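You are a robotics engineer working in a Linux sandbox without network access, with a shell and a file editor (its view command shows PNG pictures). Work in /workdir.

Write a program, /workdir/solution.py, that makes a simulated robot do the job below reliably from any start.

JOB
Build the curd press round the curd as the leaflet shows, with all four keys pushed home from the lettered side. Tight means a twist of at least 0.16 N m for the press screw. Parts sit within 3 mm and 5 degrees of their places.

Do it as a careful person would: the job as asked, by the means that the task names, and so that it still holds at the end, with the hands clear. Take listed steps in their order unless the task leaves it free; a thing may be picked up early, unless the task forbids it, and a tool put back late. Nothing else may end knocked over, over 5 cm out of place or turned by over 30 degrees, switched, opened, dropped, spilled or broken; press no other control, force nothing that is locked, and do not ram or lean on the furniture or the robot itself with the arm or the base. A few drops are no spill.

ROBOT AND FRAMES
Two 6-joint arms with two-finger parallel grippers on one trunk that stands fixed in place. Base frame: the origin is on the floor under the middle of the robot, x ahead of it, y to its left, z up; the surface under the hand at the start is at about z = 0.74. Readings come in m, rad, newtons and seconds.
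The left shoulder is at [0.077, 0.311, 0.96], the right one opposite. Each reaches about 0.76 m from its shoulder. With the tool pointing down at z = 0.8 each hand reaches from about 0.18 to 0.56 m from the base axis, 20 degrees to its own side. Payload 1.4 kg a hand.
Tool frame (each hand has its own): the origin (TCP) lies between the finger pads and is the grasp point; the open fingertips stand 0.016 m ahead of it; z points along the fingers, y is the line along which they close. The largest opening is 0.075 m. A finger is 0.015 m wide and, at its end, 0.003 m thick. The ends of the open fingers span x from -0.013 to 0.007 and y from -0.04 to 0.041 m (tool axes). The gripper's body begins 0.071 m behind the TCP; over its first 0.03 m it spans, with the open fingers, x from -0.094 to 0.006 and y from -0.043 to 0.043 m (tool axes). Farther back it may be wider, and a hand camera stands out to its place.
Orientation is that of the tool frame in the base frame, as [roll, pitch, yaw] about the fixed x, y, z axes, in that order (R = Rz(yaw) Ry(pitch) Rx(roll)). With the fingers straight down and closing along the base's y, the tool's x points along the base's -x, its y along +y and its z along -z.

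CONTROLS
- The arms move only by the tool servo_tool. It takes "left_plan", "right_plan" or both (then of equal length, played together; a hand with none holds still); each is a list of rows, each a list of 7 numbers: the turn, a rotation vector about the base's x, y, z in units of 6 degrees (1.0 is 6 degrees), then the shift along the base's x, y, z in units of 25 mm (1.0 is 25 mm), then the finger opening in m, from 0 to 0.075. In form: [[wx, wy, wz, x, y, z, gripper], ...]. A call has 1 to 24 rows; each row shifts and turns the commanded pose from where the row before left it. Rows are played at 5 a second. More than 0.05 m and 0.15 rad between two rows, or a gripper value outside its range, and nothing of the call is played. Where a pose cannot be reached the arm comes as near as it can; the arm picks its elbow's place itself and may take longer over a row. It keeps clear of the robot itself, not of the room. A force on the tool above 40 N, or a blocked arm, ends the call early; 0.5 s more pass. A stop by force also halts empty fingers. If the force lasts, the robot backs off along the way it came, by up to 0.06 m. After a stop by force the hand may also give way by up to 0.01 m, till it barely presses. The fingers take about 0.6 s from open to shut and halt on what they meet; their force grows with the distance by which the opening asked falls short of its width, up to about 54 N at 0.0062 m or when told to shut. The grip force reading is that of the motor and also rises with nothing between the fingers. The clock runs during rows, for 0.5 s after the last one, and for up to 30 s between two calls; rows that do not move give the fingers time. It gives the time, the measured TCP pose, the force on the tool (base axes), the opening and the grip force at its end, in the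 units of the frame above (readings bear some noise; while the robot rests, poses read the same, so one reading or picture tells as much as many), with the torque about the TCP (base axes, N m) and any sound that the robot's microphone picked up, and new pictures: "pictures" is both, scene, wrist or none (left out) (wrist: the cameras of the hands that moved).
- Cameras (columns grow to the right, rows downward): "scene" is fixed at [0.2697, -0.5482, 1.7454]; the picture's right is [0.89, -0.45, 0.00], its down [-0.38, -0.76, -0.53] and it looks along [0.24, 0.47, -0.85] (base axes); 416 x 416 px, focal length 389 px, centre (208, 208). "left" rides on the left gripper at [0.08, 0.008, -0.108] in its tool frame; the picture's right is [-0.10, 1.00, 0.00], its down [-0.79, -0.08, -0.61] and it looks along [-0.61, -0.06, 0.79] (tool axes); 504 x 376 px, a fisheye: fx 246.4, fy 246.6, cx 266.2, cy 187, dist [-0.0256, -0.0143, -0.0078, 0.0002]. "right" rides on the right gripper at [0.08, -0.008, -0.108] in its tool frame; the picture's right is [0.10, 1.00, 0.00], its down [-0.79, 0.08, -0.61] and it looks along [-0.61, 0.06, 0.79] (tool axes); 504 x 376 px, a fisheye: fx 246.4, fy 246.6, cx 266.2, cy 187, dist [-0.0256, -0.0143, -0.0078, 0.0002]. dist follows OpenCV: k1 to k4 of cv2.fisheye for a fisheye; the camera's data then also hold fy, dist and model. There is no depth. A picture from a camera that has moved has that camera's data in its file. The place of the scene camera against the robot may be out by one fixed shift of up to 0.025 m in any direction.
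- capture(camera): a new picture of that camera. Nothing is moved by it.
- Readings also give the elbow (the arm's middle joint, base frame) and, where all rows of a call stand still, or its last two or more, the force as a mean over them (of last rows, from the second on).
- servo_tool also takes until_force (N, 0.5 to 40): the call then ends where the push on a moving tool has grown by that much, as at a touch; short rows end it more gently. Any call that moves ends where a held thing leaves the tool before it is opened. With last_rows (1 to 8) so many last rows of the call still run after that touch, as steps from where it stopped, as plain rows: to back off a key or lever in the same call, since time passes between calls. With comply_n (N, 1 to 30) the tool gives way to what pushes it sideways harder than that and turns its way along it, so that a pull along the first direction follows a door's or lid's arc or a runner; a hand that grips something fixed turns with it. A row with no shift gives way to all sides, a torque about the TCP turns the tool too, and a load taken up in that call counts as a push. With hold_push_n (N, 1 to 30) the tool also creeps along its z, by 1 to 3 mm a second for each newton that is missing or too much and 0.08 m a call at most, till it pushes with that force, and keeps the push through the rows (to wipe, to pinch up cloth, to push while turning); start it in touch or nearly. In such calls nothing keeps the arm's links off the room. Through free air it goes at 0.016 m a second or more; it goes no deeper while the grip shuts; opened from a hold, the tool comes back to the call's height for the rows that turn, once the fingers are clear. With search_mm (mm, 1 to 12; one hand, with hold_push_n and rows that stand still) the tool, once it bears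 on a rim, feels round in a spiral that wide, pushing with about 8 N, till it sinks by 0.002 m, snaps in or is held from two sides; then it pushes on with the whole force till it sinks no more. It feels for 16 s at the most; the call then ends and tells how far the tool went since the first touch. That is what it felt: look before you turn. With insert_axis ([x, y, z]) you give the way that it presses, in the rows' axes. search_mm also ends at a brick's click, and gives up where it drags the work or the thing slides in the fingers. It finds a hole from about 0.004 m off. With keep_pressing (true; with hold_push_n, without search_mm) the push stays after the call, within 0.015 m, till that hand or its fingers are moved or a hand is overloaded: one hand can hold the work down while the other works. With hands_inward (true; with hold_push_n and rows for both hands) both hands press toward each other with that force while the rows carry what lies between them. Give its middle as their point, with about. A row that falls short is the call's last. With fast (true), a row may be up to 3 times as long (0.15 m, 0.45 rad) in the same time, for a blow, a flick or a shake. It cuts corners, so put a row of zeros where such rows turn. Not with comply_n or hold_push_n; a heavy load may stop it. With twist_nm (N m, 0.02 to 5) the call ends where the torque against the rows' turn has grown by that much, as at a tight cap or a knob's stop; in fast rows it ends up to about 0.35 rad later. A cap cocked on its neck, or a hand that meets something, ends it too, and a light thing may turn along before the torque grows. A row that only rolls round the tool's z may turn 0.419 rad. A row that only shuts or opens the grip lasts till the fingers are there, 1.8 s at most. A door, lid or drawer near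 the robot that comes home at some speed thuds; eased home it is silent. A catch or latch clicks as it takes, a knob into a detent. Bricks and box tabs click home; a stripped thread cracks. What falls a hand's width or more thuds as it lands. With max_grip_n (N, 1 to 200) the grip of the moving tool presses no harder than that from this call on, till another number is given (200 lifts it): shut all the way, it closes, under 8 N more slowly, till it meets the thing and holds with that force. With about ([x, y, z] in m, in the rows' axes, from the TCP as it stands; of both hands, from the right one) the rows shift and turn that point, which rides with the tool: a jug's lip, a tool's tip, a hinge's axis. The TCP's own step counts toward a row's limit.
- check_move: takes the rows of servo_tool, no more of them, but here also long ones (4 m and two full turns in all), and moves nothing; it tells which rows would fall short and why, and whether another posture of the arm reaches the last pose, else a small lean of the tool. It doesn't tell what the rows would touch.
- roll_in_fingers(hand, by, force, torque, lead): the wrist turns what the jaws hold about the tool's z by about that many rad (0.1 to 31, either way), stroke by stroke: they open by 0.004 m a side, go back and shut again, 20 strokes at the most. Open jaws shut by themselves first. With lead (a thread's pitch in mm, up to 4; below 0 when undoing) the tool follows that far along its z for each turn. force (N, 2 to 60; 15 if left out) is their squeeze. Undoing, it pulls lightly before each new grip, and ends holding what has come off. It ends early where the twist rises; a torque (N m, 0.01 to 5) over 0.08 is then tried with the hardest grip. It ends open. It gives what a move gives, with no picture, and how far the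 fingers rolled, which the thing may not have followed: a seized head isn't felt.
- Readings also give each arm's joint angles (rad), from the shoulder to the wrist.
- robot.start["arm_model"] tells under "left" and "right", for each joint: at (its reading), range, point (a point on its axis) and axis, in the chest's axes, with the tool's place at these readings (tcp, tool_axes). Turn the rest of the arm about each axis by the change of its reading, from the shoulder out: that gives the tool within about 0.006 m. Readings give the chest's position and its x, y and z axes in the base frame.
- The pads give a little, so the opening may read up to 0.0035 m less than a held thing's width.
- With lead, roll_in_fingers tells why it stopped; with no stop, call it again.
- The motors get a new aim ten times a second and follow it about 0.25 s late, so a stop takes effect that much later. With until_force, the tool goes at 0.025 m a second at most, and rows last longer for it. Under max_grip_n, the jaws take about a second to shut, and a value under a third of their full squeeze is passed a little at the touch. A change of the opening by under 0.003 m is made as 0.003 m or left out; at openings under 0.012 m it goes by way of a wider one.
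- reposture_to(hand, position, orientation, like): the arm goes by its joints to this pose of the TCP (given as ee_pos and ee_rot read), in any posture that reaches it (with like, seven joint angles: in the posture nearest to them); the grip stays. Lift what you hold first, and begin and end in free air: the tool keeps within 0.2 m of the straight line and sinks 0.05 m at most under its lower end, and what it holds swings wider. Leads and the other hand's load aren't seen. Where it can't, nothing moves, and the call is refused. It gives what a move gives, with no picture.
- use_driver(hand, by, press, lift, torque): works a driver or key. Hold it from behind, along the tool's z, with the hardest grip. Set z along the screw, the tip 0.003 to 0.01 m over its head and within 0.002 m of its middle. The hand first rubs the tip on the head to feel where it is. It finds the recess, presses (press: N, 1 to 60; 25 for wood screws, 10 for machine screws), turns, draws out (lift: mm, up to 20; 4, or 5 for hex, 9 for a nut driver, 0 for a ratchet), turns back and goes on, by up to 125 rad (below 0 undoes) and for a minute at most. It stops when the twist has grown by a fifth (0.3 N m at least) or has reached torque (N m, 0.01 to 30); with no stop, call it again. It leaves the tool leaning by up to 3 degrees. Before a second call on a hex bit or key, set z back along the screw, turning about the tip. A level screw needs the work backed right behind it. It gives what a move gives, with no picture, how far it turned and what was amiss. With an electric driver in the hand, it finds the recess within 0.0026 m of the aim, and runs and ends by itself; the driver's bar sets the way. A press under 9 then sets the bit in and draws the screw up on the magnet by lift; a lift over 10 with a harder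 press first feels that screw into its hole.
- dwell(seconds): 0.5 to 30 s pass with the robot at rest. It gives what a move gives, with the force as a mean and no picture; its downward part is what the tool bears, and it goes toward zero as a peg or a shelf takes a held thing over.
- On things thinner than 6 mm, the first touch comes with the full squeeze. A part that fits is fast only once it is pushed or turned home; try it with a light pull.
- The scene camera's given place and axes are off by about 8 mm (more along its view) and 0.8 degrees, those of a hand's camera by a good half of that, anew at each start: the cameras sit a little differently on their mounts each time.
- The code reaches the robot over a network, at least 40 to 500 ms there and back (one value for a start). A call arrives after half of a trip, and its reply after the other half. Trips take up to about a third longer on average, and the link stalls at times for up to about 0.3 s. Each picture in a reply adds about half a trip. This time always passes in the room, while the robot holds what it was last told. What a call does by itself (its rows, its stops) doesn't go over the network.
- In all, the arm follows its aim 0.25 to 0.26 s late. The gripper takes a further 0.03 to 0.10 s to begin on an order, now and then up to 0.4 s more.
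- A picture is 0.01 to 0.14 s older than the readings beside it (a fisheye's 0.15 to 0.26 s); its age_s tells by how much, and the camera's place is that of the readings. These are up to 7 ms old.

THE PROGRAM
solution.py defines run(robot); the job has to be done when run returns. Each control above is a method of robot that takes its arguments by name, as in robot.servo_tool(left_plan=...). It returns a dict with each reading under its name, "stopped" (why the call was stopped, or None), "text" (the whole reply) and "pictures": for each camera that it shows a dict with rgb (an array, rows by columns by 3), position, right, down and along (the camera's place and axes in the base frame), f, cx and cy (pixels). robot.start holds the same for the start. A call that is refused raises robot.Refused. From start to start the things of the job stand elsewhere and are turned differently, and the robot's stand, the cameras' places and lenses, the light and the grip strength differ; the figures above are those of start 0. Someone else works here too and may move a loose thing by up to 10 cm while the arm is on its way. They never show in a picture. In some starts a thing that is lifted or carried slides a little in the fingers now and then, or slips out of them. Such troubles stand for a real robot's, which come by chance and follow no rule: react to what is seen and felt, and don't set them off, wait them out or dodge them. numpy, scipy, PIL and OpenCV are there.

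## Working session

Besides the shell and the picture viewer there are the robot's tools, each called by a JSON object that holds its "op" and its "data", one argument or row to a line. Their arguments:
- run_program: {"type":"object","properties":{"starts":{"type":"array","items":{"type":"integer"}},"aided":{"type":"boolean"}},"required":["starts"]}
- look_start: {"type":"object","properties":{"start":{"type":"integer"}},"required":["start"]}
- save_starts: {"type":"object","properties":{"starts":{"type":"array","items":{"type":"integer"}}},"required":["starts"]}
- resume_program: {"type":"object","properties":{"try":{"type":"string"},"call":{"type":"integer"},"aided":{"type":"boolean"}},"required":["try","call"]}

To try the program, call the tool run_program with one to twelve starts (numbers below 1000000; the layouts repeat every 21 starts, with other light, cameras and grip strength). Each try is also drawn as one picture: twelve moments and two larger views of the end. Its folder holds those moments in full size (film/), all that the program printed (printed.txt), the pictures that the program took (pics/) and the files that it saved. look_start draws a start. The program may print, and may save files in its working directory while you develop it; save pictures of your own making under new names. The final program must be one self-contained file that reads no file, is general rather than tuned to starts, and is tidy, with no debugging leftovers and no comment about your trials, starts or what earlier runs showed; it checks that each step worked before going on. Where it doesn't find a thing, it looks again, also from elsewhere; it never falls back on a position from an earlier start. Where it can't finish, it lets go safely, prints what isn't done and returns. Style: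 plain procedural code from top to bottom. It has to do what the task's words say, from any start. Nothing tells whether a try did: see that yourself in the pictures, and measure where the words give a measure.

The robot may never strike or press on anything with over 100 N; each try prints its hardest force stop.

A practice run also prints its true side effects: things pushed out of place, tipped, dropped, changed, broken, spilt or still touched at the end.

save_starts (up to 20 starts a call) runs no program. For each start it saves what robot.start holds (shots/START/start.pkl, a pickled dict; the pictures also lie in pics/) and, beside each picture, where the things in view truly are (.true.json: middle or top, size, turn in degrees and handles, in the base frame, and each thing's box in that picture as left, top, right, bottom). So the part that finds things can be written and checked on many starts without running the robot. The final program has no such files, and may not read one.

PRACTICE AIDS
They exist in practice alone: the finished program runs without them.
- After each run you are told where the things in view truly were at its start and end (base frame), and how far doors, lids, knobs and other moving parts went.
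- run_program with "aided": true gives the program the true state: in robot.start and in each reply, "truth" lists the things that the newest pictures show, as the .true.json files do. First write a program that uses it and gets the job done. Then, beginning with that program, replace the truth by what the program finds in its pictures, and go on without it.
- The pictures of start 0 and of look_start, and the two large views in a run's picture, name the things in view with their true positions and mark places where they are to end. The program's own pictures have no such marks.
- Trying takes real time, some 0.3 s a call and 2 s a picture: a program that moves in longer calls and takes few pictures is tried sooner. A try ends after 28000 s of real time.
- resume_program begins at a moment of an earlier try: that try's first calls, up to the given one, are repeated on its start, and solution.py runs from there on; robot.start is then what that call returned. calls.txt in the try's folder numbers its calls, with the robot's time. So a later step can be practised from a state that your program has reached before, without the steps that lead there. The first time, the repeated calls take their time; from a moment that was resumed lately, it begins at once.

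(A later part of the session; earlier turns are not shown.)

```bash
cd /workdir; wc -l src/*.py; cat dev/mk.sh; cat dev/cfg.json 2>/dev/null; cat cfg.json 2>/dev/null
```

```text
   184 src/a_geom.py
   112 src/b_shapes.py
    64 src/c_parts.py
   230 src/d_vision.py
    25 src/e_hand.py
   220 src/f_state.py
   294 src/g_find.py
   129 src/h_room.py
   251 src/i_grasp.py
   251 src/j_move.py
   319 src/k_skills.py
   101 src/l_screw.py
   130 src/m_job.py
  2310 total
#!/bin/bash
# dev/mk.sh [final]
cd /workdir
if [ "$1" = final ]; then cat src/*.py > solution.py; else cat src/*.py dev/hook.py $1 > solution.py; fi
python3 -m py_compile solution.py && wc -l solution.py
{"tries":5,"states":true}
```

```bash
cd /workdir; cat src/j_move.py src/k_skills.py
```

```text
# ---------------------------------------------------------------- moving the soft arms

ROW_UNITS = np.repeat([6 * DEG, 25 * MM], 3)
WEIGHTS = {"base": 13.0, "plate": 0.3, "curd": 1.9, "side board": 0.9, "end board": 0.3, "follower": 0.4, "pad": 0.4,
           "upright": 0.7, "long key": 0.1, "beam": 1.4, "short key": 0.1, "screw": 0.8}


def give(arm, q, force, point):
    """How far the joints yield when the tool exerts a force at a point of its own frame."""
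    axes, points, T = chain(arm.side, q)
    return (np.cross(axes, carry(T, point)[..., None, :] - points) * force[..., None, :]).sum(-1) / JOINT_STIFFNESS


def burden(arm, q):
    """How far the joints yield to the weight of what the hand holds."""
    if arm.held is None:
        return 0 * q
    return give(arm, q, WEIGHTS[arm.held.name] * Z, carry(arm.held.local, middle_of(arm.held.form)))


def lose(thing, why):
    thing.lost = True
    raise Trouble(why)


def send(arm, commands, **options):
    """Have the robot play commanded postures, one a row, and see that the hand still has what it held."""
    T = chain(arm.side, np.vstack([arm.command, commands]))[2]
    steps = gap(T[:-1], T[1:])
    parts = np.maximum(norm(steps[:, :3]) / 0.149, norm(steps[:, 3:]) / 0.049).astype(int) + 1
    rows = [[*map(float, step / ROW_UNITS), float(arm.opening)] for step in np.repeat(steps / parts[:, None], parts, 0)]
    for first in range(0, len(rows), 24):
        reply = job.robot.servo_tool(**{arm.name + "_plan": rows[first:first + 24]}, **options)
        arm.command = None if reply["stopped"] else commands[-1]
        if reply["stopped"]:
            break
    take_readings(reply)
    thing = arm.held
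    if thing is not None and (arm.width < 0.55 * arm.grip_width - 1 * MM or "left the tool" in (reply["stopped"] or "")):
        arm.held = thing.seat = None
        lay(thing, pose_of(thing))
        lose(thing, f"the {thing.name} slipped out of the fingers")
    if reply["stopped"]:
        raise Trouble(f"the {arm.name} arm was stopped: {reply['stopped']}")


def drive(arm, postures, efforts, **options):
    """Command postures, the first being the present one, so that the joints get there with the efforts in spite of their sticking."""
    wanted, commands = postures + efforts, []
    arm.slack = np.clip((arm.command - wanted[0]) / JOINT_STICKING, -1, 1)
    for q, step in zip(wanted[1:], np.diff(wanted, axis=0)):
        arm.slack = np.clip(arm.slack + step / 0.0008, -1, 1)
        commands.append(q + arm.slack * JOINT_STICKING)
    send(arm, commands + commands[-1:], **options)


def follow(arm, path, pace=1.0):
    """Go through free air along postures, starting and stopping gently; a part of the miss at the end is put down to the command."""
    T = chain(arm.side, path)[2]
    steps = gap(T[:-1], T[1:])
    along = np.r_[0, np.cumsum(np.maximum(norm(steps[:, :3]) / 0.14, norm(steps[:, 3:]) / 0.042) / pace + 1e-9)]
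    marks = np.linspace(0, along[-1], int(along[-1] / 20) + 2)
    for start, end in zip(marks, marks[1:]):
        ramp = np.arange(1, int(end - start) + 4)
        speeds = np.minimum(np.minimum(ramp, ramp[::-1]), 3)
        ticks = start + (end - start) * np.cumsum(speeds) / speeds.sum()
        postures = np.vstack([arm.q, np.column_stack([np.interp(ticks, along, joint) for joint in path.T])])
        drive(arm, postures, burden(arm, postures))
        miss = norm(tool_at(arm, arm.q)[:3, 3] - tool_at(arm, postures[-1])[:3, 3])
        meant, reached, commanded = chain(arm.side, np.array([postures[-1], arm.q, arm.command]))[2]
        corrected = joints_for(arm.side, nudged(commanded, np.clip(miss / (8 * MM), 0.25, 0.9) * gap(meant, reached)))
        arm.command = corrected if np.isfinite(corrected).all() else arm.q
        if miss > 20 * MM:
            raise Trouble(f"the {arm.name} arm is held up")


def reachable(arm, T):
    q = posture(arm, T)
    if leeway(q).min() < -0.02:
        raise Trouble(f"the {arm.name} arm cannot reach far enough")
    return q


def glide(arm, T, pace=0.35):
    """Take the tool straight to T."""
    reachable(arm, T)
    path = posture(arm, between(pose_of(arm), T, 12))
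    follow(arm, path[np.isfinite(path).all(1)], pace)


def land(arm, T):
    """glide, and again while the tool has come to rest too far off; how far off it is in the end."""
    for _ in range(4):
        glide(arm, T)
        miss = norm((pose_of(arm) - T)[:3, 3])
        if miss < 1.8 * MM:
            break
    return miss


def set_fingers(arm, opening, **options):
    arm.opening = opening
    send(arm, [arm.command], **options)


def rest_pose(arm):
    return frame([0.29, 0.45 * arm.side, 1.0], aim(20 * arm.side, 5))


def go_along(arm, path, opening):
    if path is None:
        raise Trouble(f"the {arm.name} arm finds no free way")
    arm.opening = opening
    follow(arm, path, 1.0 if arm.held is None else 0.75)


def park(arm):
    """Send an arm to its rest; if the other one bars the way, that goes to its own rest first."""
    def way_home(arm):
        return route(arm, reachable(arm, rest_pose(arm)), arm.width)

    other, path = other_arm(arm), way_home(arm)
    if path is None:
        go_along(other, way_home(other), other.opening)
        path = way_home(arm)
    go_along(arm, path, arm.opening)


def make_way(arm, postures):
    """Send the other arm to its rest if it is near where this one is going."""
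    other = other_arm(arm)
    if arm_room(arm, postures, WIDE, arm_solids(other, other.q, other.width), load_of(arm), floor=0).min() < 35 * MM:
        park(other)


def travel(arm, T, opening=None):
    """Take the tool to T round all that is in the way."""
    goal, opening = reachable(arm, T), arm.opening if opening is None else opening
    make_way(arm, goal[None])
    path = route(arm, goal, max(opening, arm.width))
    if path is None:
        park(other_arm(arm))
        path = route(arm, goal, max(opening, arm.width))
    if path is None:
        park(arm)
        path = route(arm, goal, max(opening, arm.width))
    go_along(arm, path, opening)


# ---------------------------------------------------------------- looking

def vantages():
    """Camera poses all round the origin that have it in a part of the picture which the fingers leave free."""
    bearing, height, distance, roll, aside = np.array(list(itertools.product(
        range(0, 360, 20), (22, 35, 48, 62, 78), (0.17, 0.22, 0.29), range(-90, 91, 30), (-30, 0, 30)))).T
    sight = rz(bearing * DEG) @ ry(-(90 + height) * DEG) @ rz(-90 * DEG)
    return frame(-sight[:, :, 2] * distance[:, None], sight @ rz(roll * DEG) @ rx(-18 * DEG) @ ry(aside * DEG))


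VANTAGES = vantages()


def best_view(arm, points, slant, screens=()):
    """The cost and the tool pose of the best look at points; slant gives the cost of each direction to look from."""
    cameras = shifted(VANTAGES, points.mean(0))
    tools = cameras @ inv(arm.camera.local)
    q, solids = posture(arm, tools), obstacles()
    live = leeway(q) > 0.08
    offsets = VANTAGES[live, :3, 3]
    cost = norm(offsets) / 0.15 + slant(unit(offsets)) + 0.12 * norm(q[live] - arm.q) + 2 * np.maximum(0.25 - leeway(q[live]), 0)
    eyes, which = np.unique(cameras[live, :3, 3].round(5), axis=0, return_inverse=True)
    starts, ends, hidden = np.repeat(eyes, len(points), 0), np.tile(points, (len(eyes), 1)), False
    for form, T in solids + list(screens):
        hidden = hidden | hidden_by(form.boxes, carry(inv(T), starts), carry(inv(T), ends), -1 * MM)
    cost += 4 * np.reshape(hidden, (len(eyes), len(points))).mean(1)[which.ravel()]
    order = np.argsort(cost)
    for some in np.split(order, range(60, len(order), 60)):
        free = (arm_room(arm, q[live][some], WIDE, solids) > 19 * MM) & (arm_room(arm, q[live][some], WIDE, screens, floor=0) > 45 * MM)
        if free.any():
            return cost[some[free.argmax()]], tools[live][some[free.argmax()]]
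    return np.inf, None


def watch(arm, points, slant, screens):
    """Take an arm's camera to the best look at points that it can get to while the other arm stays where it is."""
    _, T = best_view(arm, points, slant, screens)
    path = None if T is None else route(arm, posture(arm, T), WIDE)
    if path is not None:
        go_along(arm, path, WIDE)


def look(arm, *things):
    """Take a picture and learn from it where the things are; which of them it showed."""
    age_wobble(other_arm(arm))
    take_view(arm, job.robot.capture(camera=arm.name)["pictures"][arm.name])
    get_bearings(arm.view)
    return [thing for thing in things if is_known(thing) and track(arm.view, thing)]


def slide_of(thing, turns, shifts):
    """The covariance of a held thing's turning about the finger pads and sliding between them."""
    M = lever(thing.local[:3, 3] - PAD_POINT * Z)
    return M @ spread(turns, shifts) @ M.T


def track(view, thing):
    """observe, allowing for the thing having slid in the fingers or been nudged if the picture fits that clearly better."""
    found = sighting(view, thing)
    if (found.score < 0.8 or found.strain > 20) and found.length > 30 and thing not in (*job.trays, *job.built):
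        kept = job.covariance.copy()
        if thing.parent in job.arms:
            loosen(thing, slide_of(thing, [1, 7, 1], [5, 0.7, 5]))
        else:
            loosen(thing, spread(4, 4) if thing.seat and thing.seat.on else spread([1, 1, 5], [6, 6, 1.5]))
        other = sighting(view, thing)
        ample = thing is not job.base or (other.score > 0.65 and other.length > 400)
        margin = 0.25 if thing.parent in job.trays else 0.1
        if other.score - 0.004 * other.strain > found.score - 0.004 * found.strain + margin and credible(other) and ample:
            found = other
        else:
            job.covariance = kept
    if credible(found):
        learn(*found.lesson)
    return credible(found)


def lookouts(arm):
    return [frame([x, y * arm.side, z], aim(yaw * arm.side, lean))
            for x, y, z, yaw, lean in ((0.42, 0.15, 1.0, -40, 20), (0.36, 0.33, 0.99, 0, 5), (0.48, 0.35, 0.98, 5, 25))]


def view_from(arm, T):
    travel(arm, T, WIDE if arm.held is None else None)
    look(arm, *(thing for thing in (*job.trays, job.base) if not thing.lost))
    return keep_view(arm)


def seek(thing):
    """Search for a thing: from above the side of the table where it last was, then from above the other."""
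    last = frame([0.42, 0.33 * thing.side, TRAY]) if thing.local is None else pose_of(thing)
    for arm in sorted(job.arms, key=lambda arm: (arm.held is not None, -arm.side * last[1, 3])):
        views = []
        for T in sorted(lookouts(arm), key=lambda T: norm(T[:2, 3] - last[:2, 3])):
            views.append(view_from(arm, T))
            if find(thing, views, side_region(arm, inner=-0.15), 0.55 if len(views) < 3 else 0.37):
                if thing is job.base and thing.local[:3, 0] @ last[:3, 0] < 0:
                    thing.local = thing.local @ frame(R=rz(np.pi))
                return
    raise Trouble(f"the {thing.name} is nowhere to be seen")


# ---------------------------------------------------------------- taking and putting

TRIES = 10
ENTRIES = 5
GRIP_FORCES = {"curd": 3.5}
SQUASHES = {"curd": 10 * MM}


def way_out(arm, T, width, thing):
    marks = rate_visit(arm, T[None], np.array([width]), obstacles(thing), np.zeros(1))[:, 0]
    return ways_out(T)[marks.argmax()]


def withdraw(arm, thing, T, why):
    """Give up taking a thing, and go back to T; the thing has to be searched for."""
    thing.lost = True
    glide(arm, T)
    raise Trouble(why)


def take(arm, thing, grasp):
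    """Close the hand on a thing, looking at it twice on the way."""
    tool, width = grasp.tool[0], grasp.width[0]
    planned = pose_of(thing) @ tool
    way = way_out(arm, planned, width, thing)
    make_way(arm, reachable(arm, planned)[None])
    start = shifted(planned, 45 * MM * way)
    travel(arm, start, opening_for(width))
    if thing.seat is None:
        loosen(thing, spread([0.3, 0.3, 1], [1, 1, 0.3]))
    for back in (18 * MM, 0):
        if not look(arm, thing) and thing.parent not in (job.base, *job.built):
            withdraw(arm, thing, start, f"the {thing.name} is not where it was")
        if norm(gap(planned, pose_of(thing) @ tool) * [0.05, 0.05, 0.05, 1, 1, 1]) > 12 * MM:
            raise Trouble(f"the {thing.name} lies otherwise than was thought")
        if back:
            glide(arm, shifted(pose_of(thing) @ tool, back * way))
    if land(arm, pose_of(thing) @ tool) > 4 * MM:
        withdraw(arm, thing, start, f"the fingers do not get round the {thing.name}")
    set_fingers(arm, 0, max_grip_n=GRIP_FORCES.get(thing.name, 200))
    if not -SQUASHES.get(thing.name, 4.5 * MM) < arm.width - width < 2.5 * MM:
        set_fingers(arm, opening_for(width))
        withdraw(arm, thing, start, f"the fingers missed the {thing.name}")
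    error = gap(np.eye(4), inv(pose_of(arm)) @ pose_of(thing) @ tool)
    attach(thing, arm, nudged(np.eye(4), error * [0, 1, 0, 1, 0, 1]) @ inv(grasp.gripped[0]), np.zeros((6, 6)))
    loosen(thing, slide_of(thing, [0.7, 2, 0.7], [1.5, 0.4, 1.5]))
    if thing.name == "follower":
        loosen(thing, spread([0, 0, 3], 0, thing.local))
    arm.held, arm.grip_width = thing, width


def lift(arm):
    """Draw the held thing out of its seat or up from where it lies."""
    thing = arm.held
    seat, thing.seat = thing.seat, None
    out = -seat_way(seat) * max(seat.depth - misfit(thing, seat)[0] + 10 * MM, 25 * MM) if seat else 25 * MM * Z
    glide(arm, shifted(pose_of(arm), out))
    inspect(arm, thing, None)


def inspect(arm, thing, seat):
    """Look at a part, and with both cameras if it has to fit a seat on another; whether it showed.

    The squeezed curd has no true outline, so it is not looked for while it is held.
    """
    if arm.held is thing:
        loosen(thing, slide_of(thing, [0.03, 0.4, 0.03], [0.3, 0.02, 0.3]))
    sought = [] if arm.held is thing and thing.name in SQUASHES else [thing]
    if seat is None or seat.on is None:
        return bool(sought and look(arm, thing))
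    seen = look(arm, job.base, *job.built, *sought) + look(other_arm(arm), job.base, *job.built, *sought)
    if job.base not in seen:
        lose(job.base, "the base is not where it was")
    return thing in seen


def station_watcher(arm, seat):
    """Bring the other hand's camera to where it sees the held part go in, from a different side."""
    thing, watcher = arm.held, other_arm(arm)
    inward = (thing.form.points - seat.foot) @ (seat.local[:3, :3].T @ seat.way)
    showing = min(0, misfit(thing, seat)[0] - seat.depth)
    showing = max(showing, inward.min() + 10 * MM)
    rim = thing.form.points[(inward < showing + 5 * MM) & (inward > showing - (20 if seat.way[2] else 50) * MM)]
    points = carry(pose_of(thing), rim[::max(1, len(rim) // 24)])
    own, closing = unit(pose_of(arm.camera)[:3, 3] - points.mean(0)), pose_of(arm)[:3, 1]
    home = seat_pose(seat) @ inv(thing.local)
    postures = [arm.q, posture(arm, home), posture(arm, shifted(home, 45 * MM * way_out(arm, home, arm.width, thing)))]
    screens = [part for q in postures if np.isfinite(q).all() for part in arm_solids(arm, q, opening_for(arm.width))]
    watch(watcher, points, lambda ways: (ways @ own) ** 2 + 2 * (1 - np.abs(ways @ closing)) + np.abs(ways[:, 2] - 0.55), screens)


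def bear(arm, point, *stages):
    """Move the held part through stages, each a pose for it, a force that it exerts at a point and a number of rows."""
    point = carry(arm.held.local, point)
    postures, efforts = [arm.q], [arm.command - arm.slack * JOINT_STICKING - arm.q]
    for T, force, rows in stages:
        q = reachable(arm, T @ inv(arm.held.local))
        postures.extend(np.linspace(postures[-1], q, rows + 1)[1:])
        efforts.extend(np.linspace(efforts[-1], give(arm, q, force * np.ones(3), point) + burden(arm, q), rows + 1)[1:])
    drive(arm, np.array(postures), np.array(efforts))


def line_up(arm, seat):
    """Hold the part just before the mouth of its seat."""
    thing = arm.held
    for _ in range(3):
        glide(arm, entry_pose(seat, -5 * MM, 1, 1) @ inv(thing.local))
        if seat.on is None:
            return
        inspect(arm, thing, seat)
        if norm(carry(pose_of(thing), seat.toe) - carry(entry_pose(seat, -5 * MM, 1, 1), seat.toe)) < 3.5 * MM:
            return


def enter(arm, seat):
    """Set the part's toe into the mouth of its seat, shove it into the corner and right it there; whether it stayed in."""
    thing, way, aside = arm.held, seat_way(seat), np.abs(np.sign(seat.aside))
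    bear(arm, seat.toe, (entry_pose(seat, min(seat.depth, 4 * MM), 1, 1), 0, 5))
    for shove in seat.shoves:
        slanted, aside = aside, aside * (shove == 0)
        force, deep = pose_of(seat.on)[:3, :3] @ shove, sunk(thing, seat, seat.toe)
        bear(arm, seat.toe, (entry_pose(seat, deep, aside, slanted), 2 * way + force, 7),
             (entry_pose(seat, min(seat.depth, deep + 4 * MM), aside, slanted), way + 0.45 * force, 4))
        deep = sunk(thing, seat, seat.toe)
        overshoot = (carry(pose_of(thing), seat.toe) - carry(seat_pose(seat), seat.toe)) @ unit(force)
        if deep < (2.5 if aside.any() else 0.8) * MM or overshoot > 7.5 * MM:
            return False
        if not aside.any():
            bear(arm, seat.foot, (entry_pose(seat, deep), 2.5 * way + 0.8 * force, 7), (entry_pose(seat, min(seat.depth, deep + 4 * MM)), 1.5 * way, 5))
    return True


def push(arm, seat):
    """Push the held part along its seat till it is home, wriggling it where it sticks; how deep it has got."""
    thing, way, stalls = arm.held, seat_way(seat), 0
    deep = sunk(thing, seat, seat.foot)
    while deep < seat.depth - 2 * MM and stalls < (3 if deep > 3 * MM else 2):
        ahead = entry_pose(seat, min(seat.depth, deep + (12 if deep > 8 * MM else 7) * MM))
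        turns = [pose_of(seat.on)[:3, :3] @ np.roll(seat.way, k) * s * 1.5 * DEG for k in range(3) for s in BOTH if stalls]
        wriggles = [(pivot(carry(ahead, seat.foot), vector) @ ahead, 1.5 * stalls * way, 3) for vector in turns]
        bear(arm, seat.foot, *wriggles, (ahead, 1.5 * stalls * way, 4))
        deep, before = sunk(thing, seat, seat.foot), deep
        stalls = stalls + 1 if deep < before + 3 * MM else 0
    return deep


def rest_in(arm, seat, deep):
    """Press the held part lightly down, and let the seat take its weight."""
    weight, down = WEIGHTS[arm.held.name] * -Z, seat.way[2] * Z
    bear(arm, seat.foot, (entry_pose(seat, min(seat.depth, deep + 2 * MM)), weight + 1.5 * down, 4),
         (entry_pose(seat, min(seat.depth, deep + 1 * MM)), weight + 0.7 * down, 2))


def is_in(thing, seat):
    """Whether a part is so far in its seat that it stays there when it is let go."""
    short, beside, angle = misfit(thing, seat)
    deep = min(seat.depth - short, 16 * MM)
    return deep >= min(0.55 * seat.depth, 16 * MM) and beside < 2.5 * MM + 0.3 * deep and angle < 8 * DEG


def agreement(thing, T):
    """How well the newest pictures of both hands show a part at T."""
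    fits = []
    for arm in job.arms:
        arm.view.pose = pose_of(arm.camera)
        fits.append(fit(arm.view, thing.form, T, firmness(0.7, 0.5), in_the_way(thing, arm.view), (1.5, 1.0, 0.7)))
    return sum(found.score * found.length for found in fits) / (sum(found.length for found in fits) + 20)


def sits(thing, seat):
    """Whether a part that was let go sits in its seat, as far as the pictures tell."""
    short, beside, angle = misfit(thing, seat)
    if seat.on is None:
        return thing is not job.base or (beside < 15 * MM and angle < 7 * DEG)
    if seat.rest or thing.form is SCREW:
        return is_in(thing, seat)
    if seat.depth - sunk(thing, seat, seat.sole).min() > 1.9 * MM or beside > 2 * MM or angle > 3 * DEG:
        margin = np.interp(abs(short) + beside, [5 * MM, 15 * MM], [-0.02, 0.08])
        if agreement(thing, seat_pose(seat)) < max(0.45, agreement(thing, pose_of(thing)) + margin):
            return False
    attach(thing, seat.on, seat.local, spread(1, 1.2 if thing.name in SQUASHES else 0.5))
    for arm in job.arms:
        observe(arm.view, thing)
    return True


def leave(arm, seat):
    """Count the held part as lying in its seat."""
    thing, arm.held = arm.held, None
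    attach(thing, seat.on, inv(pose_of(seat.on)) @ pose_of(thing), spread(1.2, 1 + np.abs(seat.way)))
    if seat.on is None:
        lay(thing, thing.local, 1.5, 1.5)


def release(arm, seat):
    """Open the hand and draw it back."""
    way = way_out(arm, pose_of(arm), arm.grip_width, arm.held)
    leave(arm, seat)
    set_fingers(arm, opening_for(arm.grip_width))
    glide(arm, shifted(pose_of(arm), 45 * MM * way))


def insert(arm, seat):
    """Work the held part into a seat; after a miss it is drawn back and aimed a little differently."""
    thing = arm.held
    for attempt in range(ENTRIES):
        across = np.roll(seat.way, 1) * np.cos(2.4 * attempt) + np.roll(seat.way, 2) * np.sin(2.4 * attempt)
        aimed = moved_seat(seat, across * max(0, attempt - 1) * 0.7 * MM)
        inside_already = attempt == 0 and engaged(thing, seat)
        if not inside_already:
            line_up(arm, aimed)
        if inside_already or enter(arm, aimed):
            rest_in(arm, aimed, push(arm, aimed))
            if seat.on is None or thing.name in SQUASHES:
                return
            shake(thing, seat)
            inspect(arm, thing, seat)
            if is_in(thing, seat):
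                return
        out = max(0, sunk(thing, seat, seat.sole).max()) + 5 * MM
        bear(arm, seat.foot, (shifted(pose_of(thing), -out * seat_way(seat)), 0, 4 + int(out / (5 * MM))))
        shake(thing, seat)
    thing.awkward = True
    lose(job.base, f"the {thing.name} did not go in")


def shake(thing, seat):
    """Allow for what pushing may have moved: the press, the part that has the seat, and a part in the fingers."""
    loosen(job.base, spread([0, 0, 0.1], [0.3, 0.3, 0]) if seat.way[2] else spread([0, 0, 0.5], [1, 1, 0]))
    if seat.on is not job.base:
        loosen(seat.on, spread(0.4, 0.4))
    if thing.parent in job.arms:
        loosen(thing, slide_of(thing, [0.3, 1.5, 0.3], [0.7, 0.1, 0.7]))


def put(arm, seat):
    """Bring the held part into a seat, let go of it and see that it sits there."""
    thing = arm.held
    if not engaged(thing, seat):
        if thing.seat and engaged(thing, thing.seat):
            lift(arm)
        make_way(arm, reachable(arm, seat_pose(seat) @ inv(thing.local))[None])
        travel(arm, entry_pose(seat, -15 * MM, 1, 1) @ inv(thing.local))
    thing.seat = seat
    if seat.on is not None:
        station_watcher(arm, seat)
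    inspect(arm, thing, seat)
    insert(arm, seat)
    release(arm, seat)
    if not inspect(arm, thing, seat) and seat.on is None:
        lose(thing, f"the {thing.name} is not where it was put")
    if not sits(thing, seat):
        thing.seat = moved_seat(seat, np.zeros(3))
        raise Trouble(f"the {thing.name} has not stayed in its place")


def poke(key):
    """Push a key that is part of the way in right home with shut fingertips, harder each time that it is seen to be short."""
    seat = moved_seat(key.seat, key.seat.way * key.seat.rest)
    arm, T = plan_poke(key, seat)
    hold = inv(T) @ seat_pose(seat)
    make_way(arm, reachable(arm, T)[None])
    travel(arm, shifted(T, -seat_way(seat) * (misfit(key, seat)[0] + 15 * MM)), 0)
    inspect(arm, key, seat)
    for force in (3, 4.5, 6):
        attach(key, arm, hold, np.zeros((6, 6)))
        arm.held, arm.grip_width = key, 0
        try:
            bear(arm, seat.foot, (entry_pose(seat, min(seat.depth, push(arm, seat))), force * seat_way(seat), 6))
        finally:
            leave(arm, seat)
        felt = misfit(key, seat)[0]
        key.local = shifted(seat.local, -seat.way * max(0, felt))
        glide(arm, entry_pose(seat, seat.depth - felt - 15 * MM) @ inv(hold))
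        shake(key, seat)
        if not inspect(arm, key, seat) and felt < -9 * MM:
            lose(key, f"the {key.name} is not in its hole")
        if misfit(key, seat)[0] < 1.2 * MM:
            break
    if not sits(key, seat):
        raise Trouble(f"the {key.name} has not gone home")


def advance(thing, seats):
    """Take a part one move on toward one of its seats; whether it is home."""
    for part in (job.base, thing):
        if part.lost:
            seek(part)
    if thing.seat in seats and thing.seat.rest and thing.parent not in job.arms:
        poke(thing)
        return True
    plan = plan_move(thing, seats)
    if plan.arm.held is None:
        take(plan.arm, thing, plan.grasp)
        if not engaged(thing, plan.seat):
            lift(plan.arm)
            plan = plan_move(thing, seats)
    put(plan.arm, plan.seat)
    return plan.seat in seats and not plan.seat.rest


def persist(failure, step, *arguments):
    """Repeat a step till it tells that it is done."""
    for _ in range(TRIES):
        try:
            if step(*arguments):
                return
        except Trouble as trouble:
            print(f"Trying again: {trouble}")
    raise Trouble(failure)


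def install(thing, seats):
    """Get a part into one of its seats, whatever it takes: searching, taking it anew, trying again."""
    persist(f"the {thing.name} could not be put in its place", advance, thing, seats)
    if thing is not job.base:
        job.built.append(thing)
```

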